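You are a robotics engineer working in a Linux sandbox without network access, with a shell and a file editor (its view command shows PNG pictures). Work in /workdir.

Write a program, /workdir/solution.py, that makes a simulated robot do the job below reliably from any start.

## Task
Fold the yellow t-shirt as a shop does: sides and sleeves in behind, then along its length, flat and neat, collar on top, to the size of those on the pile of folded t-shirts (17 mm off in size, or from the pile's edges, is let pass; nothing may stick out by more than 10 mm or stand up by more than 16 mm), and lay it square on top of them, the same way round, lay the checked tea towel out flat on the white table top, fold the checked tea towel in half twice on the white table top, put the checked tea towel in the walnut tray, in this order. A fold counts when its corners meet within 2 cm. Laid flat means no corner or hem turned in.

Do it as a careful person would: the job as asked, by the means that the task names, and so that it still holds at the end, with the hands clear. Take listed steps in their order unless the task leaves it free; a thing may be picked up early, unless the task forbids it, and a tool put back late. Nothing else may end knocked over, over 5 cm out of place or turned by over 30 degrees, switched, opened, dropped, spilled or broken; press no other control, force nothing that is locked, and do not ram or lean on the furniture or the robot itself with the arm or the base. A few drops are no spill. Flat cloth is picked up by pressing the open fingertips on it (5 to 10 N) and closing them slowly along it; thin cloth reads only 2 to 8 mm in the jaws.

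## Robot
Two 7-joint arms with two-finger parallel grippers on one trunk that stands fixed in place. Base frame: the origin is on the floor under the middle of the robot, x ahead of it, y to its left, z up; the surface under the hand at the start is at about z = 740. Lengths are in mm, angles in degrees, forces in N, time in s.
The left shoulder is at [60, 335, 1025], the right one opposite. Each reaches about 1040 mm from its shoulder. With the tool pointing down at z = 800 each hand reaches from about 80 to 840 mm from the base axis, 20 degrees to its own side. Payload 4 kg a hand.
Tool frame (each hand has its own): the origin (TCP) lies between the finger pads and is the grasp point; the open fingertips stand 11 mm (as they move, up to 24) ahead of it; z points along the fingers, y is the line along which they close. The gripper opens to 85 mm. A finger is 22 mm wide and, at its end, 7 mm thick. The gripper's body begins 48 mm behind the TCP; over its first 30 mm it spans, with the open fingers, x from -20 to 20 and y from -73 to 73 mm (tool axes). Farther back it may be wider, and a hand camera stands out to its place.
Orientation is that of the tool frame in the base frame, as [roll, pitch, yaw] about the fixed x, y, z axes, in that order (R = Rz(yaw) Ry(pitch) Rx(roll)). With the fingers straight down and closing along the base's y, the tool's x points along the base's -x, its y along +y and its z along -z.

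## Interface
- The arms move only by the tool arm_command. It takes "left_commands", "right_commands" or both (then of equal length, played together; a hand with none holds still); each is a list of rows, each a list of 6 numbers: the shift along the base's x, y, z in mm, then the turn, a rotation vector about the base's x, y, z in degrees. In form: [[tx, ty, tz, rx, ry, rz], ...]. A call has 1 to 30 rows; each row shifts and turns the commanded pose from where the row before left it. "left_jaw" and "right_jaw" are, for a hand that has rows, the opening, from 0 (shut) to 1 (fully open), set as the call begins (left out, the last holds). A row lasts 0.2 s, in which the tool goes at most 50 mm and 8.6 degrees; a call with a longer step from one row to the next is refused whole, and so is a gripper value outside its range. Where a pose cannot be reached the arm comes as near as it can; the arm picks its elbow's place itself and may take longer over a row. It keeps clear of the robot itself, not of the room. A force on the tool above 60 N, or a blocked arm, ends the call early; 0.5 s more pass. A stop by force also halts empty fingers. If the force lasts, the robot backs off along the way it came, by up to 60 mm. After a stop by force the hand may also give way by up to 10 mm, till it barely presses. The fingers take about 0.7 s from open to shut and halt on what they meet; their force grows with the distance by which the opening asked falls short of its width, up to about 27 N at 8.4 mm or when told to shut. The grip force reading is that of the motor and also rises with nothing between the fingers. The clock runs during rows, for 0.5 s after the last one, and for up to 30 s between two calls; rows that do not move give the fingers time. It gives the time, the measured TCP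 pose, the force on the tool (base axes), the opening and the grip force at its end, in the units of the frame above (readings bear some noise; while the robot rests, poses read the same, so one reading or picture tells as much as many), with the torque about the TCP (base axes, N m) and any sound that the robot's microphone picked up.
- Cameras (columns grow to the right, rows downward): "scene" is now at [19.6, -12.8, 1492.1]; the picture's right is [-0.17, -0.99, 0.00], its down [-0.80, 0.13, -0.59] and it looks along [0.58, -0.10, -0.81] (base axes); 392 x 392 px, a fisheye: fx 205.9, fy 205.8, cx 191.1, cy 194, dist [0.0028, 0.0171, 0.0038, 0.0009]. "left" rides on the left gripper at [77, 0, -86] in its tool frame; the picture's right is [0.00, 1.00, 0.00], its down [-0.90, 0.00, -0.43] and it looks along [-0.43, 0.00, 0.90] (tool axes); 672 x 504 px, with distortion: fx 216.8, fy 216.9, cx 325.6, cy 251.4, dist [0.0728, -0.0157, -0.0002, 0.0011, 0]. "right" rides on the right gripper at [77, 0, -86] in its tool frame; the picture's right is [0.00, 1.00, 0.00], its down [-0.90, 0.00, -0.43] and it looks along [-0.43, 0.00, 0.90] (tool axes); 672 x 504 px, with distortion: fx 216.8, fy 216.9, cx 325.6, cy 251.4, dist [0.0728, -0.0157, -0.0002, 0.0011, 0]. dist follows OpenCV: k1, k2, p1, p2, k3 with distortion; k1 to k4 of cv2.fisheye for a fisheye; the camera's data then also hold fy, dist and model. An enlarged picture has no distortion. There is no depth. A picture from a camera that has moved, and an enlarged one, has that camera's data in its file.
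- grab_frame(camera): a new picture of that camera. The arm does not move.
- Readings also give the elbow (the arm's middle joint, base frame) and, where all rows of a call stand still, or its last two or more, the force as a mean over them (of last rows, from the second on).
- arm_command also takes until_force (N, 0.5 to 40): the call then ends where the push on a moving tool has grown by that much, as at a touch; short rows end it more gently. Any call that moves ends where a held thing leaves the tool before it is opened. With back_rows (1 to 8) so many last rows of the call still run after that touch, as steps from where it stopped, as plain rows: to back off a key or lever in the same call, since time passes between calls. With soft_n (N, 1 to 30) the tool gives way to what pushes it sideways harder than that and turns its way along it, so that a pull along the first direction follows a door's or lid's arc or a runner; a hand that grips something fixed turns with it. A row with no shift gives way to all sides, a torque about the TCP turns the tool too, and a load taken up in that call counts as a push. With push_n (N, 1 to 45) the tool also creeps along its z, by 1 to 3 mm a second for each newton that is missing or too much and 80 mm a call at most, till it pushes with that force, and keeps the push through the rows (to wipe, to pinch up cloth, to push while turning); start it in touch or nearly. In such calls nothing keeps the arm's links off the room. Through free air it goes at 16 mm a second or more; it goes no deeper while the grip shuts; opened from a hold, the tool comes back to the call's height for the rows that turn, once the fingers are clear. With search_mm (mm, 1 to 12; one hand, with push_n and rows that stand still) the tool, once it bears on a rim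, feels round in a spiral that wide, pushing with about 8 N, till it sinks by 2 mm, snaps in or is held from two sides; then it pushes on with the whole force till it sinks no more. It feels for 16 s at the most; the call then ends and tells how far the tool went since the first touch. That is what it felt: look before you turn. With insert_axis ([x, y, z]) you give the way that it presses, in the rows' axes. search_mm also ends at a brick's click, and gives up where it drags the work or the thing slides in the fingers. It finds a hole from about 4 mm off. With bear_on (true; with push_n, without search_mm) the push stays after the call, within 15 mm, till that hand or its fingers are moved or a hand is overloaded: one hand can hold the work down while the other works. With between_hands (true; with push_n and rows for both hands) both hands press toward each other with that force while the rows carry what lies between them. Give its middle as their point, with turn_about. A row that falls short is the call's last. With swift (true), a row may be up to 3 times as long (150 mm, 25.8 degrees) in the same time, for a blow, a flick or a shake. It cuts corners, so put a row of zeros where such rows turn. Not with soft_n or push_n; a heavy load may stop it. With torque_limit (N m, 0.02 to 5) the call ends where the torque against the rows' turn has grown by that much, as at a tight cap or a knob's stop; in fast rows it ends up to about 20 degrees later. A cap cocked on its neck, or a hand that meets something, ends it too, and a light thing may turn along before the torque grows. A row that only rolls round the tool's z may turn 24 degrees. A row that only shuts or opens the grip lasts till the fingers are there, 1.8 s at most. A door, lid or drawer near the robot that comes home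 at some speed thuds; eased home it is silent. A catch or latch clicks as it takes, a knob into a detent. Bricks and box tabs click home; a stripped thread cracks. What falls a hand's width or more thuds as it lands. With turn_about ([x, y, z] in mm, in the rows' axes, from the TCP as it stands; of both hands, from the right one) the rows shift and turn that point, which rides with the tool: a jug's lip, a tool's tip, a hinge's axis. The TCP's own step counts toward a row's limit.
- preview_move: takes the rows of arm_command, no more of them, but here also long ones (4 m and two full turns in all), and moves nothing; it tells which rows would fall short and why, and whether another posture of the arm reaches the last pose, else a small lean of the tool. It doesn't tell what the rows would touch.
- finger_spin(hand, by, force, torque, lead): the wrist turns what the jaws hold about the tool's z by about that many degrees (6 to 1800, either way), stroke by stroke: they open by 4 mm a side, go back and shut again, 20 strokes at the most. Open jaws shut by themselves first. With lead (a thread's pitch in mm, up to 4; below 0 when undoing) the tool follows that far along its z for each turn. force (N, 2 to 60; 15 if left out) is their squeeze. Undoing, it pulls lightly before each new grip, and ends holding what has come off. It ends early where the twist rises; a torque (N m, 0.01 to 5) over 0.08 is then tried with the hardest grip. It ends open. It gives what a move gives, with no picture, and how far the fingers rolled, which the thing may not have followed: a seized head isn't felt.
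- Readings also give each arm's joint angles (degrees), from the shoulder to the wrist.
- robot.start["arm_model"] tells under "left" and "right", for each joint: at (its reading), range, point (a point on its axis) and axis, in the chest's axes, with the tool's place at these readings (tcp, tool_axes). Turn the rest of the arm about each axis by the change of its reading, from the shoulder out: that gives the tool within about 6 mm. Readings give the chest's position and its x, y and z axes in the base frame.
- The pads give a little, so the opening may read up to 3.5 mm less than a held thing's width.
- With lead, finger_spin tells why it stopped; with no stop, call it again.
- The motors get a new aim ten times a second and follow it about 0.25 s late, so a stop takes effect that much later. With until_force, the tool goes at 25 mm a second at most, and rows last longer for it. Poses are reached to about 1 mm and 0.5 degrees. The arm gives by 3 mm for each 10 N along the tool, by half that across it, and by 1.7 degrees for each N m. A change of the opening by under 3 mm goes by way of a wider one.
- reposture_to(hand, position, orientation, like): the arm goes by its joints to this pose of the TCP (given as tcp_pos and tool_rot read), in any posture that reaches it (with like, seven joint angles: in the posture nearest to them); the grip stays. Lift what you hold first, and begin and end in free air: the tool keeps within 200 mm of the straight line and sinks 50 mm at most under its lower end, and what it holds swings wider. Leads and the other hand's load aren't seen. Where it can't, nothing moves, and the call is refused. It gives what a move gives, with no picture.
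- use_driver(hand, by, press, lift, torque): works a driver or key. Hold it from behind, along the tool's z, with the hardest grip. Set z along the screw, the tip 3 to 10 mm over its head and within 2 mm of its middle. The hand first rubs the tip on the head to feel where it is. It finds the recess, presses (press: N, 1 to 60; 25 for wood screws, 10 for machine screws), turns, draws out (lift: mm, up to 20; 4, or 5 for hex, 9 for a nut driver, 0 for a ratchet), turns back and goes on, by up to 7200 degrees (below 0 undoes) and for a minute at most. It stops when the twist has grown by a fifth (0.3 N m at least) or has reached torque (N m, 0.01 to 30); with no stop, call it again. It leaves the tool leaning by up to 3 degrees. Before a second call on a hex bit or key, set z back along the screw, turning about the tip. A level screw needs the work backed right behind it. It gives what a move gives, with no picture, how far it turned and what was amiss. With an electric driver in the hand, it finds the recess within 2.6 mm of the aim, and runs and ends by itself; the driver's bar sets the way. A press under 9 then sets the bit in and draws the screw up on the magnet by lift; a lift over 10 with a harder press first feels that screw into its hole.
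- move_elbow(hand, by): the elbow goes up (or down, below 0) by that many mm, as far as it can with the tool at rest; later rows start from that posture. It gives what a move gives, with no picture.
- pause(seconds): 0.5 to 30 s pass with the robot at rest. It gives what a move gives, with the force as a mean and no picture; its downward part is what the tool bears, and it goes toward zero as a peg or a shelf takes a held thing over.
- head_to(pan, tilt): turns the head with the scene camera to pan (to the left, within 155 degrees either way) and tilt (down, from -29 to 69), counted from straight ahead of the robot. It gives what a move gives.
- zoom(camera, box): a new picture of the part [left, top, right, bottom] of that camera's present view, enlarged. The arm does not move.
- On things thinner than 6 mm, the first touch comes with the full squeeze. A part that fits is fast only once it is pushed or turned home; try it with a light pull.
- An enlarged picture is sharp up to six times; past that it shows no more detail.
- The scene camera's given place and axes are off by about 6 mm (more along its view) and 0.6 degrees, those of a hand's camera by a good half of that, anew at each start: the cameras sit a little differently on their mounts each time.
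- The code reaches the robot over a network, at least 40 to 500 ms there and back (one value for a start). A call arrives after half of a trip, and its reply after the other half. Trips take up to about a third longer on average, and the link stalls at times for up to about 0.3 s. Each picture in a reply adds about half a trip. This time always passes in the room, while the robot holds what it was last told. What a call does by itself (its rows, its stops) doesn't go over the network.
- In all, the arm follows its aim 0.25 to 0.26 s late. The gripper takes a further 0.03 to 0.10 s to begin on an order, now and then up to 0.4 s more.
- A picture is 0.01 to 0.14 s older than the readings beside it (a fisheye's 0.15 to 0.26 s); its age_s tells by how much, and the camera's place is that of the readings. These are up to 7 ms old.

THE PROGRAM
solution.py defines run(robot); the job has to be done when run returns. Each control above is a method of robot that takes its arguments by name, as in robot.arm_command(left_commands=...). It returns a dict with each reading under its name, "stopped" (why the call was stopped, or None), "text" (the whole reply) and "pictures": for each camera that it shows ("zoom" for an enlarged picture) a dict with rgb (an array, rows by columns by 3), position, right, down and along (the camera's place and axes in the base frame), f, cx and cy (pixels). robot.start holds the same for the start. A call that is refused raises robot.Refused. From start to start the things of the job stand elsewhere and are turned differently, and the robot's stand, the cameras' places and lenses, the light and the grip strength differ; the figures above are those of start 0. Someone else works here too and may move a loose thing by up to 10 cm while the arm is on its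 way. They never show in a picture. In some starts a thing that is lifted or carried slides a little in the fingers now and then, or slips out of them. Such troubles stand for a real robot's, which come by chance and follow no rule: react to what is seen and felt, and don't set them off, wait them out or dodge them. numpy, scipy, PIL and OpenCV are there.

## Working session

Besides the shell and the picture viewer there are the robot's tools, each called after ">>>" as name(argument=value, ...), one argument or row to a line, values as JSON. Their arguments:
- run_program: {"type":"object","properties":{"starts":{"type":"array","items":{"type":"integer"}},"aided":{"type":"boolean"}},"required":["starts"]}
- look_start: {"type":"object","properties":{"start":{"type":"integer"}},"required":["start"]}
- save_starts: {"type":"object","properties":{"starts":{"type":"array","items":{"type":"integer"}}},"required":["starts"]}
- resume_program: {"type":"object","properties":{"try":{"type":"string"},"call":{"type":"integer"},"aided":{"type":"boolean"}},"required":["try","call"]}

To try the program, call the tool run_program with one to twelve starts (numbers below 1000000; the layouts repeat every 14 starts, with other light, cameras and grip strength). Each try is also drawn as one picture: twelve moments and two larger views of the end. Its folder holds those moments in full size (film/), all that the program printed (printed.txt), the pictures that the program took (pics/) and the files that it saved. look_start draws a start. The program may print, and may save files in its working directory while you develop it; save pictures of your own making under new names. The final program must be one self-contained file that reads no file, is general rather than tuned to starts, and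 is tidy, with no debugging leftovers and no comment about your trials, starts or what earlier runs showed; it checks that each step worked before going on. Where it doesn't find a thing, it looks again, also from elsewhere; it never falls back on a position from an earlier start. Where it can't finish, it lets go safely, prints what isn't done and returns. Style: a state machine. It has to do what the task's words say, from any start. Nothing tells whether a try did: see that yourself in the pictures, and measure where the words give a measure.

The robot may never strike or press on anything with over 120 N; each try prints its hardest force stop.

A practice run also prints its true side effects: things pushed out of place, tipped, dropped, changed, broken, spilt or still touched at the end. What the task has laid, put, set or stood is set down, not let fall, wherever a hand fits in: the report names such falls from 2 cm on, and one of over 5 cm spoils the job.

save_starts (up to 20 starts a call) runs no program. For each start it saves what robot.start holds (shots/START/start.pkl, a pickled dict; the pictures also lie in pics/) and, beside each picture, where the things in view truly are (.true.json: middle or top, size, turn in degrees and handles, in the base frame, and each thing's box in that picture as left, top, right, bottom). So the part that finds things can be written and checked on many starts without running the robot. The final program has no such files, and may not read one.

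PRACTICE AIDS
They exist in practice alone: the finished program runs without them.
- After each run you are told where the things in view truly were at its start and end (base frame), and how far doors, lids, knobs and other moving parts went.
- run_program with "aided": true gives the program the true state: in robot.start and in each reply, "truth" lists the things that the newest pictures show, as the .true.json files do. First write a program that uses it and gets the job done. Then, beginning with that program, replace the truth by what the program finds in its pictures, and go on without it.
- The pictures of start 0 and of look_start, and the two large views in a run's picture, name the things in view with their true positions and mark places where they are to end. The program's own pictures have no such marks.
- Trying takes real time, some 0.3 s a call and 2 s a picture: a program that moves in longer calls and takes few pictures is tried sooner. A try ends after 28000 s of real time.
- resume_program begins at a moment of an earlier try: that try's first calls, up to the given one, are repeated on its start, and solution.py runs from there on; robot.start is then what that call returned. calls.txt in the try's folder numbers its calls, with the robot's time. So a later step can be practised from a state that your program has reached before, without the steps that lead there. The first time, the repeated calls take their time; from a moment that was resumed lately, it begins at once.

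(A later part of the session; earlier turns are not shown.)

```bash
cd /workdir; cat src/b_motion.py; cat dev/common.py dev/e7.py dev/harness.py
```

```text
# ---------------------------------------------------------------- arms
# A hand pose is [x, y, height, yaw, lean_x, lean_y]: the middle of the shut fingertips,
# their lowest point's height over the table, the heading of the camera's side, and the
# angle by which the fingers lean from straight down toward x and y.

SHOULDER = {hand: np.array([60.0, 335.0 * SIDE[hand], 1025.0]) for hand in HANDS}
UPPER_ARM, FOREARM, WRIST_TO_TIP, TCP_TO_TIP = 421.0, 314.0, 334.0, 24.0
MIN_STRETCH, MAX_STRETCH, MAX_WRIST_BEND = 300.0, 712.0, 108.0
MAX_LEAN, MAX_LEAN_BACK = 50.0, 35.0
FULL_OPENING = 85.0
ROW_MM, ROW_DEG = 49.0, 8.4
EMPTY_JAWS, FIRM_GRIP = 0.9, 14.0
ARM_GAP = 14.0
HAND_SPHERES = np.array([[0, 0, -15, 22], [0, 35, -75, 35], [0, -35, -75, 35], [0, 0, -140, 45], [0, 0, -200, 48],
                         [0, 0, -265, 50], [80, 0, -115, 32], [60, 0, -190, 45], [-40, 0, -105, 28]])
SPHERE_RADII = np.r_[HAND_SPHERES[:, 3], [58] * 7]


def pose(xy, height, yaw, lean=(0.0, 0.0)):
    return np.array([xy[0], xy[1], height, yaw, lean[0], lean[1]], float)


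def raised(p, by):
    return p + [0, 0, by, 0, 0, 0]


def pointing(lean):
    """Direction of the fingers for a lean."""
    a = np.radians(norm(lean))[..., None]
    return np.concatenate([unit(lean) * np.sin(a), -np.cos(a)], axis=-1)


def lean_rotation(lean):
    return Rotation.from_rotvec([lean[1], -lean[0], 0], degrees=True)


def tool_rotation(p):
    return lean_rotation(p[4:]) * Rotation.from_euler("xyz", [180, 0, p[3]], degrees=True)


def finger_dip(axes, opening=0.0):
    """How far the lowest corner of a finger lies under the middle of the shut tips."""
    return 11 * abs(axes[2, 0]) + (opening / 2 + 7) * abs(axes[2, 1])


def finger_retreat(opening):
    """How far the fingertips draw back as the jaws open."""
    return max(0.0, 56.5 - np.sqrt(57.15 ** 2 - (opening / 2 - 5) ** 2))


class Arms:
    """Moves the fingertips of both hands along paths of hand poses."""

    def __init__(self, robot):
        self.robot = robot
        self.reading = robot.start
        self.table_z = 740.0
        self.at = {hand: np.zeros(6) for hand in HANDS}
        self.jaws = dict.fromkeys(HANDS, FULL_OPENING)
        self.sync()

    # -- readings

    def call(self, name, **arguments):
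        try:
            reply = getattr(self.robot, name)(**arguments)
        except self.robot.Refused as refusal:
            raise Setback(f"{name} was refused: {refusal}") from refusal
        if "left_tcp_pos" in reply:
            self.reading = reply
        return reply

    def measured(self, hand):
        """Middle of the shut fingertips and the tool's rotation, as read."""
        turn = Rotation.from_euler("xyz", self.reading[hand + "_tool_rot"], degrees=True)
        return self.reading[hand + "_tcp_pos"] + turn.apply([0, 0, TCP_TO_TIP]), turn

    def sync(self, hands=HANDS):
        for hand in hands:
            tip, turn = self.measured(hand)
            axes = turn.as_matrix()
            lean = unit(axes[:2, 2]) * np.degrees(np.arccos(np.clip(-axes[2, 2], -1, 1)))
            yaw = heading((lean_rotation(lean).inv() * turn).apply([1, 0, 0]))
            roll = -SIDE[hand] * self.reading[hand + "_joint angles"][6]
            near = heading(tip - SHOULDER[hand]) + roll
            height = tip[2] - finger_dip(axes) - self.table_z
            self.at[hand] = pose(tip, height, near + wrap(yaw - near), lean)

    def width(self, hand):
        return self.reading[hand + "_gripper_width"]

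    def force(self, hand):
        return np.array(self.reading.get(hand + "_mean force", self.reading[hand + "_contact_force"]))

    def holds(self, hand):
        return EMPTY_JAWS < self.width(hand) and self.jaws[hand] == 0

    # -- a rough model of the arm, elbow up

    def posture(self, hand, p, lean):
        """Elbow, wrist and whether the arm reaches, for one or many leans."""
        fingers = pointing(lean)
        wrist = p[:3] + [0, 0, self.table_z] - WRIST_TO_TIP * fingers
        span = norm(wrist - SHOULDER[hand])[..., None]
        out = (wrist - SHOULDER[hand]) / span
        up = unit([0, 0, 1] - out * out[..., 2:])
        along = np.minimum((span ** 2 + UPPER_ARM ** 2 - FOREARM ** 2) / (2 * span), UPPER_ARM)
        elbow = SHOULDER[hand] + out * along + up * np.sqrt(UPPER_ARM ** 2 - along ** 2)
        bend = (unit(wrist - elbow) * fingers).sum(axis=-1)
        fits = (span[..., 0] <= MAX_STRETCH) & (norm((wrist - SHOULDER[hand])[..., :2]) >= MIN_STRETCH)
        return elbow, wrist, fits & (bend >= np.cos(np.radians(MAX_WRIST_BEND)))

    def within_reach(self, hand, p):
        """The pose, leaning to or from the shoulder as much as the reach needs."""
        extra = np.arange(-70, 95, 0.5)
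        leans = p[4:] + extra[:, None] * unit(p[:2] - SHOULDER[hand][:2])
        reaches = self.posture(hand, p, leans)[2]
        return np.r_[p[:4], leans[np.where(reaches, abs(extra), 200 + abs(extra - 60)).argmin()]]

    def spheres(self, hand, p):
        """Centres of the spheres that enclose a hand and its forearm."""
        elbow, wrist, _ = self.posture(hand, p, p[4:])
        on_tool = tool_rotation(p).apply(HAND_SPHERES[:, :3]) + p[:3] + [0, 0, self.table_z]
        return np.vstack([on_tool, np.linspace(wrist, elbow, len(SPHERE_RADII) - len(on_tool))])

    # -- moving

    def tcp(self, p):
        turn = tool_rotation(p)
        axes = turn.as_matrix()
        return p[:3] + [0, 0, self.table_z + finger_dip(axes)] - TCP_TO_TIP * axes[:, 2], turn

    def row(self, a, b):
        (from_place, from_turn), (to_place, to_turn) = self.tcp(a), self.tcp(b)
        return np.r_[to_place - from_place, (to_turn * from_turn.inv()).as_rotvec(degrees=True)]

    def rows(self, path, hands, scale=1.0):
        """Rows for a path: a list of {hand: pose, "step": mm a row}. Also its last poses."""
        rows = {hand: [] for hand in hands}
        aim = {hand: self.at[hand] for hand in hands}
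        now = dict(aim)
        for way in path:
            goal = {hand: way.get(hand, aim[hand]) for hand in hands}
            travel = max(norm(goal[hand][:3] - aim[hand][:3]) for hand in hands)
            count = max(1, int(np.ceil(travel / way.get("step", ROW_MM * scale))))
            for _ in range(6):
                poses = {hand: [now[hand]] + [self.within_reach(hand, p) for p in
                                              np.linspace(aim[hand], goal[hand], count + 1)[1:]]
                         for hand in hands}
                steps = np.array([[self.row(a, b) for a, b in itertools.pairwise(poses[hand])]
                                  for hand in hands])
                load = np.maximum(norm(steps[..., :3]) / ROW_MM, norm(steps[..., 3:]) / ROW_DEG)
                load = load.max(axis=0) / scale
                if np.median(load) <= 1:
                    break
                count = int(np.ceil(count * np.median(load) * 1.02))
            for hand, of_hand in zip(hands, steps):
                for step, parts in zip(of_hand, np.maximum(1, np.ceil(load)).astype(int)):
                    rows[hand] += [(step / parts).tolist()] * parts
            aim, now = goal, {hand: poses[hand][-1] for hand in hands}
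        return rows, now

    def move(self, *path, jaws=None, rest=0, **options):
        """Follow a path, then rest for some rows. jaws: {hand: opening in mm}, set first."""
        jaws = jaws or {}
        self.jaws.update(jaws)
        hands = [hand for hand in HANDS if hand in jaws or any(hand in way for way in path)]
        rows, end = self.rows(path, hands, 2.9 if options.get("swift") else 1.0)
        rows = {hand: rows[hand] + [[0.0] * 6] * rest for hand in hands}
        openings = {hand + "_jaw": float(np.clip(w / FULL_OPENING, 0, 1)) for hand, w in jaws.items()}
        for first in range(0, len(rows[hands[0]]), 30):
            commands = {hand + "_commands": rows[hand][first:first + 30] for hand in hands}
            reply = self.call("arm_command", **commands, **openings, **options)
            openings = {}
            fell_short = "out of reach" in reply["text"]
            if reply["stopped"] or fell_short:
                self.sync(hands)
                if "until_force" in options and not fell_short:
                    return reply
                if path and "left the tool" in reply["text"] and all(self.jaws[hand] for hand in hands):
                    return self.move(path[-1], rest=1, **options)
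                raise Setback(reply["stopped"] or "a hand fell short of its path")
        self.at.update(end)
        if "push_n" in options:
            self.sync(hands)
        return self.reading

    def can_follow(self, path):
        hands = [hand for hand in HANDS if any(hand in way for way in path)]
        coarse = [{hand: way[hand] for hand in hands if hand in way} for way in path]
        for scale in (4, 8, 16):
            rows, _ = self.rows(coarse, hands, scale)
            if len(rows[hands[0]]) <= 30:
                break
        reply = self.call("preview_move", **{hand + "_commands": rows[hand][:30] for hand in hands})
        return "fall short" not in reply["text"]

    def rest_pose(self, hand):
        return pose([380, 520 * SIDE[hand]], 260, 0)

    def reset_posture(self, hand):
        """Go by the joints to the resting pose, with the wrist in the middle of its range."""
        place, turn = self.tcp(self.rest_pose(hand))
        self.call("reposture_to", hand=hand, position=place.tolist(),
                  orientation=turn.as_euler("xyz", degrees=True).tolist(),
                  like=[-30, 12, 0, 102, 0, 66, 30])
        self.sync([hand])

    def withdraw(self, hands=HANDS):
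        """Take the hands up and out of the head camera's view."""
        away = [hand for hand in hands if norm(self.at[hand] - self.rest_pose(hand)) > 8]
        if away:
            self.move({hand: raised(self.at[hand], max(0, 130 - self.at[hand][2])) for hand in away},
                      {hand: self.rest_pose(hand) for hand in away})
        for hand in away:
            elbow = self.posture(hand, self.at[hand], self.at[hand][4:])[0]
            joints = self.reading[hand + "_joint angles"]
            if norm(elbow - self.reading[hand + "_elbow"]) > 70 or abs(joints[2]) > 60 or joints[5] < 0:
                self.reset_posture(hand)

    def feel_height(self, spot, above):
        """Height of what lies at a spot, felt with the shut fingertips."""
        (hand, track), = self.choose([[pose(spot, above, 0)]], 90).items()
        self.hover({hand: track[0]}, 0, 40)
        self.move({hand: track[0]}, rest=1)
        self.move({hand: raised(track[0], -above), "step": 3}, until_force=3)
        height = self.at[hand][2]
        self.move({hand: raised(track[0], 40)})
        return height

    # -- choosing hands and wrist angles

    def variants(self, hand, track, slack):
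        """(cost, track, spheres) for the ways a hand can pinch at track[0] and follow the rest."""
        found = []
        tilts = np.arange(-MAX_LEAN_BACK, MAX_LEAN + 1)
        for twist, half_turns in itertools.product({0, slack / 2, -slack / 2, slack, -slack}, range(-3, 4)):
            turned = np.array(track) + [0, 0, 0, twist + 180 * half_turns, 0, 0]
            roll = np.abs(turned[:, 3] - heading(turned[:, :2] - SHOULDER[hand][:2])).max()
            camera = ray(turned[:, 3])
            possible = tilts[self.posture(hand, turned[0], tilts[:, None] * camera[0])[2]]
            for extra in (0, 15, -15, 30) if roll <= 160 and len(possible) else ():
                forward = (turned[:, 4:] * camera).sum(axis=1)
                wanted = np.clip(forward + extra, -MAX_LEAN_BACK, MAX_LEAN)
                tilted = turned.copy()
                tilted[:, 4:] += (wanted - forward)[:, None] * camera
                tilted[0, 4:] = possible[np.abs(possible - wanted[0]).argmin()] * camera[0]
                forced = [norm(self.within_reach(hand, tilted[i]) - turned[i]) for i in (0, -1)]
                cost = 0.5 * abs(twist) + forced[0] + 0.7 * forced[1] + 0.05 * roll + max(0, roll - 125)
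                found.append((cost + 0.1 * abs(extra), tilted))
        return [(cost, track, np.array([self.spheres(hand, self.within_reach(hand, p)) for p in track]))
                for cost, track in sorted(found, key=lambda variant: variant[0])[:20]]

    def plans(self, tracks, slack=20.0, orders=None):
        """(cost, {hand: track}) for one or two equally long tracks, cheapest first."""
        found = []
        for order in orders or itertools.permutations(HANDS, len(tracks)):
            options = [self.variants(hand, track, slack) for hand, track in zip(order, tracks)]
            for choice in itertools.product(*options):
                costs, chosen, spheres = zip(*choice)
                gap = np.inf
                if len(choice) == 2:
                    apart = norm(spheres[0][:, :, None] - spheres[1][:, None])
                    gap = (apart - SPHERE_RADII[:, None] - SPHERE_RADII).min()
                if gap >= ARM_GAP:
                    found.append((sum(costs) + 0.5 * max(0, 50 - gap), dict(zip(order, chosen))))
        return sorted(found, key=lambda plan: plan[0])

    def first_workable(self, plans):
        """The cheapest of the (cost, plan) that the robot says it can follow."""
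        ranked = sorted(plans, key=lambda plan: plan[0])
        for _, plan in (ranked[rank] for rank in (0, 1, 2, 4, 7, 12, 20, 35, 60, 100) if rank < len(ranked)):
            if self.can_follow([{hand: raised(plan[hand][0], 110) for hand in plan}] + as_path(plan)):
                return plan
        raise OutOfReach("no way to reach that")

    def choose(self, tracks, slack=20.0):
        return self.first_workable(self.plans(tracks, slack))

    # -- cloth

    def hover(self, poses, opening, height=110.0):
        self.move({hand: raised(p, height) for hand, p in poses.items()}, jaws=dict.fromkeys(poses, opening))

    def pinch(self, poses, opening=36.0, press=7.0):
        """Press the open fingertips on the cloth and shut them along it; an empty hand tries wider."""
        for wider in (0, 8, 16):
            drop = finger_retreat(opening + wider)
            self.move({hand: raised(p, 14 - drop) for hand, p in poses.items()},
                      {hand: raised(p, 2 - drop) for hand, p in poses.items()})
            for _ in range(4):
                self.move({hand: self.at[hand] for hand in poses}, rest=2, push_n=press)
                if min(self.force(hand)[2] for hand in poses) > 0.4 * press:
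                    break
            self.shut(poses, press)
            poses = {hand: p for hand, p in poses.items() if not self.holds(hand)}
            if not poses:
                return
            self.move({hand: raised(p, 16) for hand, p in poses.items()},
                      jaws=dict.fromkeys(poses, opening + wider + 8), rest=1)
        self.check_hold(poses)

    def shut(self, hands, press):
        self.move(jaws=dict.fromkeys(hands, 0), rest=1, push_n=press)
        for _ in range(2):
            weak = [hand for hand in hands if self.reading[hand + "_finger_force"] < FIRM_GRIP]
            for opening in (3.2, 0) if weak else ():
                self.move(jaws=dict.fromkeys(weak, opening), rest=1)

    def check_hold(self, hands):
        for hand in hands:
            if not self.holds(hand):
                raise Setback(f"the {hand} hand is empty")

    def let_go(self, hands, opening=30.0, away=None, rise=12.0):
        """Open the jaws and draw the fingers out, shifting by away[hand] on the way up."""
        away = away or {}
        axes = {hand: tool_rotation(self.at[hand]).as_matrix() for hand in hands}
        self.move({hand: raised(self.at[hand], finger_dip(axes[hand], opening) - finger_dip(axes[hand]))
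                   for hand in hands}, jaws=dict.fromkeys(hands, opening), rest=1)
        out = {hand: self.at[hand] + pose(away.get(hand, (0, 0)), rise, 0) for hand in hands}
        self.move({**out, "step": 20}, {hand: raised(p, 80) for hand, p in out.items()})


def as_path(plan, first=0, last=None, **extra):
    """The waypoints of a plan as a path."""
    count = len(next(iter(plan.values())))
    return [{**{hand: track[i] for hand, track in plan.items()}, **extra} for i in range(count)[first:last]]


def start_number():
    import os, re
    return int(re.search(r'start(\d+)', os.getcwd()).group(1))
class DevBench(Bench):
    name = SH; k = 0
    def hung(self, span):
        log('SPAN', round(span))
    def held(self):
        p = np.array([self.arms.measured(h)[0] for h in HANDS if self.arms.holds(h)])
        self.keep(self.eye.picture(np.vstack([p + [120, 160, 0], p - [120, 160, 0], np.c_[p[:, :2], [740] * len(p)]])).data['rgb'][:, :, ::-1], 'held')
    def keep(self, im, tag):
        self.k += 1; cv2.imwrite('v%02d_%s_%s.jpg' % (self.k, self.state, tag), im); log('PIC', self.k, 'call', self.arms.robot.n); self.arms.robot.show(self.name)
    def dump(self, v, name):
        im = np.clip(v.rgb[:, :, ::-1] * 160, 0, 255).astype(np.uint8).copy()
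        H = max(im.shape[:2] + (360,)); im = np.pad(im, ((0, H - im.shape[0]), (0, H - im.shape[1]), (0, 0)))
        self.keep(im, name); P = self.pile
        pickle.dump(dict(high=v.high, mm=v.mm, camera=v.camera, rgb=v.rgb.astype(np.float16), table=(self.table.origin, self.table.size), truth=self.arms.robot.truth.get(self.name), all=self.arms.robot.truth, pile=(P.origin, P.angle, P.size)), open('v%02d_%s_%s.pkl' % (self.k, self.state, name), 'wb'))
    def look(self, name):
        self.name = SH if name == 'shirt' else TW
        v, m = super().look(name); self.dump(v, name)
        return v, m
    def top(self, xy, z=260, hand=None):
        hand = hand or ('left' if xy[1] > 0 else 'right')
        self.arms.move({hand: pose(np.array(xy) + [-30, 0], z, 0, (25, 0))}, jaws={hand: 85}, rest=1)
        self.keep(self.arms.call('zoom', camera=hand, box=[190, 130, 460, 350])['pictures']['zoom']['rgb'][:, :, ::-1], 'top')
Bench = DevBench
class Stop(Exception): pass
class DevJob(Job):
    LENIENT = ('packet', 'towel fold', 'towel in the tray'); REAL_LIMIT = 3300
    def __init__(self, robot):
        super().__init__(robot)
        for name in self.STATES: setattr(self, name, self.traced(name, getattr(self, name)))
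    def traced(self, name, f):
        def g():
            R = self.arms.robot; log('STATE', name, 'call', R.n, 'sim', self.arms.reading['time_s'], 'real', round(time.time() - R.t0)); self.bench.state = name
            if time.time() - R.t0 > self.REAL_LIMIT: raise Stop('time ' + name)
            try: return f()
            except Setback as e: log('SETBACK', name, e); raise
        return g
    def note(self, *v): log('NOTE', *[x if isinstance(x, (str, bool)) else rnd(x) for x in v])
    def fault(self, found, what):
        if found: log('FAULT', what)
        return found and what not in self.LENIENT
def run(robot):
    robot = Spy(robot)
    try: exp(robot)
    except Exception: log(traceback.format_exc()); print(traceback.format_exc().split('\n')[-2][-100:])
class J(DevJob):
    def check_shirt(self):
        r = super().check_shirt(); B = self.bench; A = self.arms; P = B.pile
        log('PILEH', B.pile_height); A.robot.show('folded blue t-shirt')
        B.top(P.origin, 230)
        if self.pat:
            for a in (55, -55):
                (h, t), = A.choose([[pose(P.world([-88, a]), B.pile_height + 45, P.angle)]], 0).items() if 0 else A.first_workable(A.plans([[pose(P.world([-88, a]), B.pile_height + 45, P.angle)]], 0, [('right',)])).items()
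                A.move({h: t[0]}, {h: raised(t[0], -33), 'step': 10}, jaws={h: 30}, rest=2); A.move({h: t[0]})
        return r
    def towel_grips(self, towel, ends, is_hem):
        if not (is_hem and self.edgein): return super().towel_grips(towel, ends, is_hem)
        d = unit(ends[1] - ends[0]); n = left_of(d)
        return [(ends[0] + 19 * d + 13 * n, heading(n)), (ends[1] - 19 * d + 13 * n, heading(n))]
    def lies_flat(self, towel):
        ok = super().lies_flat(towel); self.near += towel.area > 0.94 * TOWEL_SIZE.prod()
        return ok or (self.near >= 3 and towel.area > 0.94 * TOWEL_SIZE.prod())
    def towel_in_tray(self):
        r = super().towel_in_tray(); B = self.bench; B.dump(B.close_view(B.tray.corners(), 40), 'towel'); B.top(B.tray.origin, 170); return r
    def shake_out_shirt(self): raise Stop('shirt failed')
def exp(robot):
    s = start_number(); j = J(robot); j.near = 0; k = s % 14
    j.TOW_HEIGHT = (105, 140, 175)[k % 3]; j.PILE_RELEASE = (18, 30)[k % 2]; j.STRIP_WIDTHS = np.array([(174, 160)[k // 2 % 2], 187.]); j.SHOULDER_RELEASE = (4, 16)[k // 3 % 2]; j.pat = k % 4 < 2
    j.edgein = k % 3 == 0; j.CORNER_RELEASE = (24, 40)[k % 2]; j.FOLD_OPENING = (26, 36)[k // 2 % 2]; j.FOLD_TILT = (28, 10)[k // 3 % 2]
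    log('VARIANT', {a: v for a, v in vars(j).items() if a.isupper() or a in ('pat', 'edgein')})
    j.run()
# ---- development harness
import time, pickle, json, traceback
SH, TW = 'yellow t-shirt', 'checked tea towel'
LOG = open('log.txt', 'a')
def log(*a):
    print(*a, file=LOG, flush=True)
def rnd(v, n=0):
    v = np.round(np.asarray(v, float), n)
    return (v.astype(int) if n == 0 else v).tolist()
class Spy:
    def __init__(s, robot):
        s._r = robot; s.start = robot.start; s.Refused = robot.Refused; s.truth = {}; s.n = 0; s.t0 = time.time()
        s._t(robot.start)
    def _t(s, r):
        for t in r.get('truth') or []: s.truth[t['name']] = t
    def show(s, name):
        t = s.truth.get(name)
        if t: log('   T', name[:6], {k: rnd(t[k], 2 if k == 'lies_open' else 0) for k in ('own_corners', 'neck', 'lies_open', 'top_z', 'corners', 'centre', 'yaw') if k in t})
    def __getattr__(s, name):
        f = getattr(s._r, name)
        def g(**k):
            t = time.time()
            try: r = f(**k)
            except s.Refused as e:
                log('REFUSED', name, e); raise
            s.n += 1; s._t(r)
            msg = '%d %s real %.1f (%.0f)' % (s.n, name, time.time() - t, time.time() - s.t0)
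            if 'left_tcp_pos' in r:
                n = max([len(v) for a, v in k.items() if a.endswith('commands')] + [0])
                msg += ' sim %.1f rows %d %s %s' % (r['time_s'], n, {a: (round(v, 2) if isinstance(v, float) else v) for a, v in k.items() if not isinstance(v, list)} or '', r['stopped'] or '')
                for h in HANDS:
                    if h + '_commands' in k or k.get('hand') == h:
                        msg += '\n      %s %s F%s w%.1f g%.0f q%s' % (h[0], rnd(r[h + '_tcp_pos'], 1), rnd(r.get(h + '_mean force', r[h + '_contact_force']), 1), r[h + '_gripper_width'], r[h + '_finger_force'], rnd(r[h + '_joint angles']))
                for l in r['text'].split('\n'):
                    if not l.startswith(('left_', 'right_', 'time_s', 'chest', 'head', 'left joints', 'right joints', 'stopped')): msg += '\n     !! ' + l
            elif name == 'preview_move': msg += ' ' + r['text']
            for c, p in r['pictures'].items():
                cv2.imwrite('c%03d_%s.png' % (s.n, k.get('camera', c)), p['rgb'][:, :, ::-1])
                json.dump({a: (np.asarray(v).tolist()) for a, v in p.items() if a != 'rgb'}, open('c%03d_%s.json' % (s.n, k.get('camera', c)), 'w'))
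            log(msg)
            return r
        return g
SHIRT_XY = [(770,341),(789,308),(799,521),(796,297),(786,136),(809,328),(794,323),(778,440),(787,250),(785,367),(787,184),(773,509),(780,293),(793,504)]
def start_number():
    import os, re
    return int(re.search(r'start(\d+)', os.getcwd()).group(1))
```

```bash
cd /workdir; ls runs | tail -30; d=$(ls -d runs/010* | head -1); ls $d | head -100; cat mont.py dev/off.py
```

```text
007_start0
007_start1
007_start4
008_start12
008_start3
008_start6
009_start0
009_start1
009_start10
009_start11
009_start2
009_start3
009_start4
009_start5
009_start6
009_start7
009_start8
009_start9
010_start42
010_start43
010_start44
010_start45
010_start46
010_start47
010_start48
010_start49
010_start50
010_start51
010_start52
010_start53
c002_scene.json
c002_scene.png
c006_scene.json
c006_scene.png
c007_scene.json
c007_scene.png
c009_scene.json
c009_scene.png
c010_scene.json
c010_scene.png
c012_scene.json
c012_scene.png
c013_scene.json
c013_scene.png
c014_scene.json
c014_scene.png
c015_scene.json
c015_scene.png
c022_scene.json
c022_scene.png
c023_scene.json
c023_scene.png
c024_scene.json
c024_scene.png
c025_scene.json
c025_scene.png
c034_scene.json
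c034_scene.png
c035_scene.json
c035_scene.png
c036_scene.json
c036_scene.png
c037_scene.json
c037_scene.png
c038_scene.json
c038_scene.png
c048_scene.json
c048_scene.png
c049_scene.json
c049_scene.png
c050_scene.json
c050_scene.png
c063_scene.json
c063_scene.png
c064_scene.json
c064_scene.png
c065_scene.json
c065_scene.png
c066_scene.json
c066_scene.png
c067_scene.json
c067_scene.png
c080_scene.json
c080_scene.png
c081_scene.json
c081_scene.png
c082_scene.json
c082_scene.png
c083_scene.json
c083_scene.png
c084_scene.json
c084_scene.png
c092_scene.json
c092_scene.png
c093_scene.json
c093_scene.png
c105_scene.json
c105_scene.png
c110_scene.json
c110_scene.png
c111_scene.json
c111_scene.png
c112_scene.json
c112_scene.png
c113_scene.json
c113_scene.png
c114_scene.json
c114_scene.png
c125_scene.json
c125_scene.png
c130_scene.json
c130_scene.png
c131_scene.json
c131_scene.png
c132_scene.json
c132_scene.png
c133_scene.json
c133_scene.png
c134_scene.json
c134_scene.png
c135_scene.json
c135_scene.png
c143_scene.json
c143_scene.png
c144_scene.json
c144_scene.png
c145_scene.json
c145_scene.png
c154_scene.json
c154_scene.png
import sys,cv2,numpy as np
def mont(files,out,cols=3,h=None,label=True):
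    ims=[cv2.imread(f) if isinstance(f,str) else f for f in files]
    H=h or max(i.shape[0] for i in ims)
    ims=[cv2.resize(i,(int(i.shape[1]*H/i.shape[0]),H),interpolation=cv2.INTER_AREA if i.shape[0]>H else cv2.INTER_CUBIC) for i in ims]
    if label:
        for f,i in zip(files,ims):
            if isinstance(f,str):
                p=f.split('/'); t=(p[1][:16]+' ' if len(p)>2 else '')+p[-1][:-4]
                cv2.putText(i,t,(3,14),0,0.45,(0,0,0),3); cv2.putText(i,t,(3,14),0,0.45,(0,255,0),1)
    rows=[np.hstack(ims[i:i+cols]) for i in range(0,len(ims),cols)]
    W=max(r.shape[1] for r in rows)
    cv2.imwrite(out,np.vstack([np.pad(r,((0,0),(0,W-r.shape[1]),(0,0))) for r in rows]))
if __name__=='__main__':
    mont(sys.argv[3:],'viz/m.jpg',int(sys.argv[1]),int(sys.argv[2]) or None)
import sys, glob, json, pickle, re, os
sys.path.insert(0, '/workdir')
exec(compile(''.join(open(f).read() for f in sorted(glob.glob('/workdir/src/*.py'))), 'SRC', 'exec'))
from mont import mont
def loadpic(f):
    d = json.load(open(f[:-4] + '.json'))
    d = {k: (np.array(v) if isinstance(v, list) else v) for k, v in d.items()}
    d['rgb'] = cv2.imread(f)[:, :, ::-1].copy(); return d
class A0: table_z = 740.0
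def offeye(d, corr=None):
    e = Eye.__new__(Eye); e.arms = A0(); e.correction = np.zeros(6) if corr is None else corr; e.grey = None; e.wide = d; return e
def bgr(view, g=150): return np.clip(view.rgb[:, :, ::-1] * g, 0, 255).astype(np.uint8).copy()
def poly(im, view, pts, c=(0, 255, 0), closed=True, t=1):
    cv2.polylines(im, [np.round(view.pixel(np.asarray(pts)) * 8).astype(np.int32)], closed, c, t, cv2.LINE_AA, 3)
def dot(im, view, p, c=(255, 0, 0), txt=None, r=3):
    q = tuple(int(round(v)) for v in view.pixel(np.asarray(p))); cv2.circle(im, q, r, c, -1)
    if txt: cv2.putText(im, txt, (q[0] + 4, q[1] - 4), 0, 0.5, c, 1, cv2.LINE_AA)
def label(im, t, row=0):
    cv2.putText(im, t, (3, 14 + 16 * row), 0, 0.5, (0, 0, 0), 3); cv2.putText(im, t, (3, 14 + 16 * row), 0, 0.5, (0, 255, 0), 1); return im
np.set_printoptions(precision=1, suppress=True, linewidth=200)
def loadview(f):
    d = pickle.load(open(f, 'rb')); rgb = d['rgb'].astype(np.float32)
    v = TopView(d['high'] - (np.array(rgb.shape[:2]) - 0.5) * d['mm'], d['high'], d['mm'], d.get('height', 0), d['camera']); v.paint(rgb)
    return v, Box(d['table'][0], 0, d['table'][1]), d['truth']
```

```bash
cd /workdir; for s in $(seq 42 53); do echo "== $s"; grep -E "VARIANT|NOTE (packet|strip|first side|pile )|PILEH" runs/010_start$s/log.txt | cut -c1-230 | sed 's/VARIANT//; s/array//; s/np.float64//g'; grep -B3 "NOTE packet" runs/010_start$s/log.txt | grep "   T "; done; python3 mont.py 4 380 runs/010_start*/v*check_shirt_shirt.jpg; cp viz/m.jpg viz/m1.jpg;  python3 mont.py 4 340 runs/010_start*/v*check_shirt_top.jpg
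```

```text
== 42
 {'TOW_HEIGHT': 105, 'PILE_RELEASE': 18, 'STRIP_WIDTHS': ([174., 187.]), 'SHOULDER_RELEASE': 4, 'pat': True, 'edgein': True, 'CORNER_RELEASE': 24, 'FOLD_OPENING': 26, 'FOLD_TILT': 28}
NOTE first side [87, 91] 4 [441, 346] 112021
NOTE strip [480, 243] 89 [438, 197] [181, 193] 3 2
NOTE pile [-1, -4] 4
NOTE packet [14, -3] [[0, -3], [6, 13]] 2 2
PILEH 42.86865721612833
NOTE pile from home [-354, -107] -27
NOTE pile from home [7, 9] 1
   T yellow {'own_corners': [[436, -19, 791], [510, -30, 790], [456, -61, 797], [515, -74, 790]], 'neck': [472, 6, 783], 'lies_open': 0.31, 'top_z': 811, 'corners': [[375, -15, 796], [391, -208, 791], [582, -203, 802], [569, 7, 798]], 'centre': [486, -109, 792]}
== 43
 {'TOW_HEIGHT': 140, 'PILE_RELEASE': 30, 'STRIP_WIDTHS': ([174., 187.]), 'SHOULDER_RELEASE': 4, 'pat': True, 'edgein': False, 'CORNER_RELEASE': 40, 'FOLD_OPENING': 26, 'FOLD_TILT': 28}
NOTE first side [92, 88] 5 [435, 358] 113675
NOTE strip [480, 235] 88 [434, 193] [175, 182] 4 5
NOTE pile [1, 2] 3
NOTE packet [9, 5] [[-12, 27], [2, 11]] 5 2
PILEH 42.85654963535592
NOTE pile from home [-304, -11] -5
NOTE pile from home [4, 3] -1
   T yellow {'own_corners': [[436, -30, 791], [509, -36, 789], [436, -52, 795], [477, -60, 790]], 'neck': [464, -1, 783], 'lies_open': 0.3, 'top_z': 813, 'corners': [[354, -30, 774], [383, -218, 804], [559, -220, 805], [569, -5, 794]], 'centre': [471, -117, 792]}
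== 44
 {'TOW_HEIGHT': 175, 'PILE_RELEASE': 18, 'STRIP_WIDTHS': ([160., 187.]), 'SHOULDER_RELEASE': 4, 'pat': False, 'edgein': False, 'CORNER_RELEASE': 24, 'FOLD_OPENING': 36, 'FOLD_TILT': 28}
NOTE first side [80, 90] 3 [440, 338] 109793
NOTE strip [503, 233] 96 [439, 191] [163, 183] 3 4
NOTE pile [2, 3] 4
NOTE packet [12, -2] [[-12, 42], [-6, 15]] 6 3
PILEH 42.880837942056246
NOTE pile from home [-176, -19] -5
NOTE pile from home [6, 7] 0
   T yellow {'own_corners': [[465, -30, 790], [579, -22, 786], [497, -51, 795], [494, -46, 791]], 'neck': [514, -4, 784], 'lies_open': 0.32, 'top_z': 817, 'corners': [[402, -55, 772], [467, -225, 797], [638, -201, 797], [626, 6, 780]], 'centre': [535, -113, 791]}
== 45
 {'TOW_HEIGHT': 105, 'PILE_RELEASE': 30, 'STRIP_WIDTHS': ([160., 187.]), 'SHOULDER_RELEASE': 16, 'pat': False, 'edgein': True, 'CORNER_RELEASE': 40, 'FOLD_OPENING': 36, 'FOLD_TILT': 10}
NOTE first side [78, 89] 5 [438, 352] 111898
NOTE strip [480, 236] 90 [435, 201] [162, 188] 5 7
NOTE pile [-1, 2] 3
NOTE packet [9, 5] [[-14, 15], [0, 9]] 4 5
PILEH 42.68781925551991
NOTE pile from home [-347, 9] -1
NOTE pile from home [7, 8] -1
   T yellow {'own_corners': [[439, -37, 792], [484, -55, 790], [439, -53, 796], [505, -73, 795]], 'neck': [469, -2, 783], 'lies_open': 0.3, 'top_z': 817, 'corners': [[367, -31, 782], [404, -223, 799], [579, -218, 803], [567, 3, 792]], 'centre': [483, -120, 794]}
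== 46
 {'TOW_HEIGHT': 140, 'PILE_RELEASE': 18, 'STRIP_WIDTHS': ([174., 187.]), 'SHOULDER_RELEASE': 16, 'pat': True, 'edgein': False, 'CORNER_RELEASE': 24, 'FOLD_OPENING': 26, 'FOLD_TILT': 10}
NOTE first side [86, 88] 5 [439, 338] 109348
NOTE strip [479, 156] 89 [439, 191] [177, 185] 4 2
NOTE pile [0, 1] 3
NOTE strip [479, 155] 89 [439, 191] [177, 185] 4 2
NOTE pile [-1, 1] 3
NOTE packet [14, 1] [[-9, 31], [2, 13]] 5 2
PILEH 42.675711656306476
NOTE pile from home [-389, -52] -13
NOTE pile from home [6, 15] 6
   T yellow {'own_corners': [[427, -113, 791], [545, -124, 789], [457, -132, 792], [477, -132, 787]], 'neck': [457, -82, 783], 'lies_open': 0.33, 'top_z': 811, 'corners': [[355, -107, 775], [394, -303, 807], [575, -293, 802], [582, -93, 781]], 'centre': [476, -197, 791]}
== 47
 {'TOW_HEIGHT': 175, 'PILE_RELEASE': 30, 'STRIP_WIDTHS': ([174., 187.]), 'SHOULDER_RELEASE': 16, 'pat': True, 'edgein': False, 'CORNER_RELEASE': 40, 'FOLD_OPENING': 26, 'FOLD_TILT': 10}
NOTE first side [88, 91] 3 [438, 333] 108427
NOTE strip [511, 229] 95 [436, 196] [171, 194] 3 4
NOTE pile [-1, 5] 4
NOTE packet [10, 3] [[-12, 47], [15, 11]] 10 2
PILEH 42.53746085492503
NOTE pile from home [-263, -16] 9
NOTE pile from home [6, 7] 1
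   T yellow {'own_corners': [[451, -47, 790], [635, -47, 749], [532, -55, 787], [446, -48, 792]], 'neck': [531, -5, 783], 'lies_open': 0.33, 'top_z': 824, 'corners': [[401, -54, 769], [458, -229, 789], [640, -211, 813], [644, -16, 778]], 'centre': [537, -120, 791]}
== 48
 {'TOW_HEIGHT': 105, 'PILE_RELEASE': 18, 'STRIP_WIDTHS': ([160., 187.]), 'SHOULDER_RELEASE': 4, 'pat': False, 'edgein': True, 'CORNER_RELEASE': 24, 'FOLD_OPENING': 36, 'FOLD_TILT': 28}
NOTE first side [78, 90] 5 [436, 342] 109326
NOTE strip [480, 236] 90 [434, 194] [161, 188] 4 4
NOTE pile [0, 3] 3
NOTE packet [16, 1] [[-14, 17], [2, 9]] 6 5
PILEH 43.180837942056314
NOTE pile from home [-419, -21] 15
NOTE pile from home [7, 2] 0
   T yellow {'own_corners': [[438, -32, 790], [510, -43, 789], [449, -46, 795], [507, -63, 792]], 'neck': [463, 5, 783], 'lies_open': 0.31, 'top_z': 812, 'corners': [[367, -20, 784], [399, -217, 798], [574, -207, 800], [570, 9, 796]], 'centre': [483, -114, 793]}
== 49
 {'TOW_HEIGHT': 140, 'PILE_RELEASE': 30, 'STRIP_WIDTHS': ([160., 187.]), 'SHOULDER_RELEASE': 4, 'pat': False, 'edgein': False, 'CORNER_RELEASE': 40, 'FOLD_OPENING': 36, 'FOLD_TILT': 28}
NOTE first side [79, 89] 7 [440, 338] 108653
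NOTE strip [490, 236] 90 [440, 192] [161, 185] 6 5
NOTE pile [-1, -2] 3
NOTE packet [0, 9] [[-10, 27], [-5, 7]] 4 3
PILEH 42.86865721612833
NOTE pile from home [-159, -13] 4
NOTE pile from home [10, 7] 1
   T yellow {'own_corners': [[435, -44, 790], [510, -54, 787], [452, -71, 795], [494, -63, 788]], 'neck': [475, -13, 783], 'lies_open': 0.3, 'top_z': 819, 'corners': [[372, -35, 782], [408, -225, 805], [583, -217, 809], [585, -17, 791]], 'centre': [486, -127, 795]}
== 50
 {'TOW_HEIGHT': 175, 'PILE_RELEASE': 18, 'STRIP_WIDTHS': ([174., 187.]), 'SHOULDER_RELEASE': 4, 'pat': True, 'edgein': False, 'CORNER_RELEASE': 24, 'FOLD_OPENING': 26, 'FOLD_TILT': 28}
NOTE first side [91, 88] 6 [438, 349] 110454
NOTE strip [475, 236] 88 [439, 196] [175, 187] 5 3
NOTE pile [-1, 2] 3
NOTE strip [475, 236] 88 [439, 196] [175, 187] 5 3
NOTE pile [-1, 2] 3
NOTE strip [476, 236] 88 [438, 196] [175, 187] 5 3
NOTE pile [-1, 2] 3
NOTE strip [476, 236] 88 [439, 196] [175, 187] 5 3
NOTE pile [-1, 2] 3
NOTE strip [476, 236] 88 [438, 196] [175, 187] 5 3
NOTE pile [-1, 2] 3
NOTE strip [476, 236] 88 [438, 196] [175, 187] 5 3
NOTE pile [-1, 2] 3
NOTE strip [475, 236] 88 [438, 196] [175, 187] 5 3
NOTE pile [-1, 2] 3
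== 51
 {'TOW_HEIGHT': 105, 'PILE_RELEASE': 30, 'STRIP_WIDTHS': ([174., 187.]), 'SHOULDER_RELEASE': 16, 'pat': True, 'edgein': True, 'CORNER_RELEASE': 40, 'FOLD_OPENING': 26, 'FOLD_TILT': 10}
NOTE first side [93, 89] 4 [439, 349] 111696
NOTE strip [493, 234] 92 [440, 194] [178, 186] 4 2
NOTE pile [-2, 2] 4
NOTE packet [8, 5] [[-7, 13], [3, 12]] 4 3
PILEH 42.65654963535599
NOTE pile from home [-240, -55] -9
NOTE pile from home [4, 7] 2
   T yellow {'own_corners': [[444, -48, 790], [521, -48, 789], [464, -71, 793], [530, -91, 787]], 'neck': [490, -8, 783], 'lies_open': 0.31, 'top_z': 815, 'corners': [[393, -31, 792], [431, -237, 803], [609, -211, 806], [596, -7, 796]], 'centre': [506, -127, 793]}
== 52
 {'TOW_HEIGHT': 140, 'PILE_RELEASE': 18, 'STRIP_WIDTHS': ([160., 187.]), 'SHOULDER_RELEASE': 16, 'pat': False, 'edgein': False, 'CORNER_RELEASE': 24, 'FOLD_OPENING': 36, 'FOLD_TILT': 10}
NOTE first side [75, 82] 8 [440, 351] 113022
NOTE strip [484, 167] 89 [440, 198] [157, 189] 5 2
NOTE pile [-1, -2] 3
NOTE packet [3, -1] [[-19, 20], [0, 15]] 5 5
PILEH 42.98083794205627
NOTE pile from home [-372, -60] -21
NOTE pile from home [8, 2] -1
   T yellow {'own_corners': [[447, -97, 791], [488, -114, 790], [478, -106, 790], [489, -140, 790]], 'neck': [488, -78, 783], 'lies_open': 0.31, 'top_z': 821, 'corners': [[372, -102, 787], [403, -284, 787], [573, -283, 798], [605, -90, 779]], 'centre': [489, -187, 795]}
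== 53
 {'TOW_HEIGHT': 175, 'PILE_RELEASE': 30, 'STRIP_WIDTHS': ([160., 187.]), 'SHOULDER_RELEASE': 16, 'pat': False, 'edgein': False, 'CORNER_RELEASE': 40, 'FOLD_OPENING': 36, 'FOLD_TILT': 10}
NOTE first side [84, 92] 5 [434, 339] 108878
NOTE strip [471, 230] 89 [434, 193] [159, 187] 2 5
NOTE pile [0, 5] 4
NOTE packet [10, 1] [[-19, 27], [11, 22]] 5 4
PILEH 43.06865721612837
NOTE pile from home [-104, -11] -1
NOTE pile from home [7, 5] 1
   T yellow {'own_corners': [[405, -38, 790], [515, -32, 786], [476, -25, 784], [438, -45, 792]], 'neck': [467, 0, 783], 'lies_open': 0.33, 'top_z': 821, 'corners': [[345, -27, 781], [374, -217, 808], [540, -219, 801], [590, -22, 768]], 'centre': [467, -115, 794]}
```

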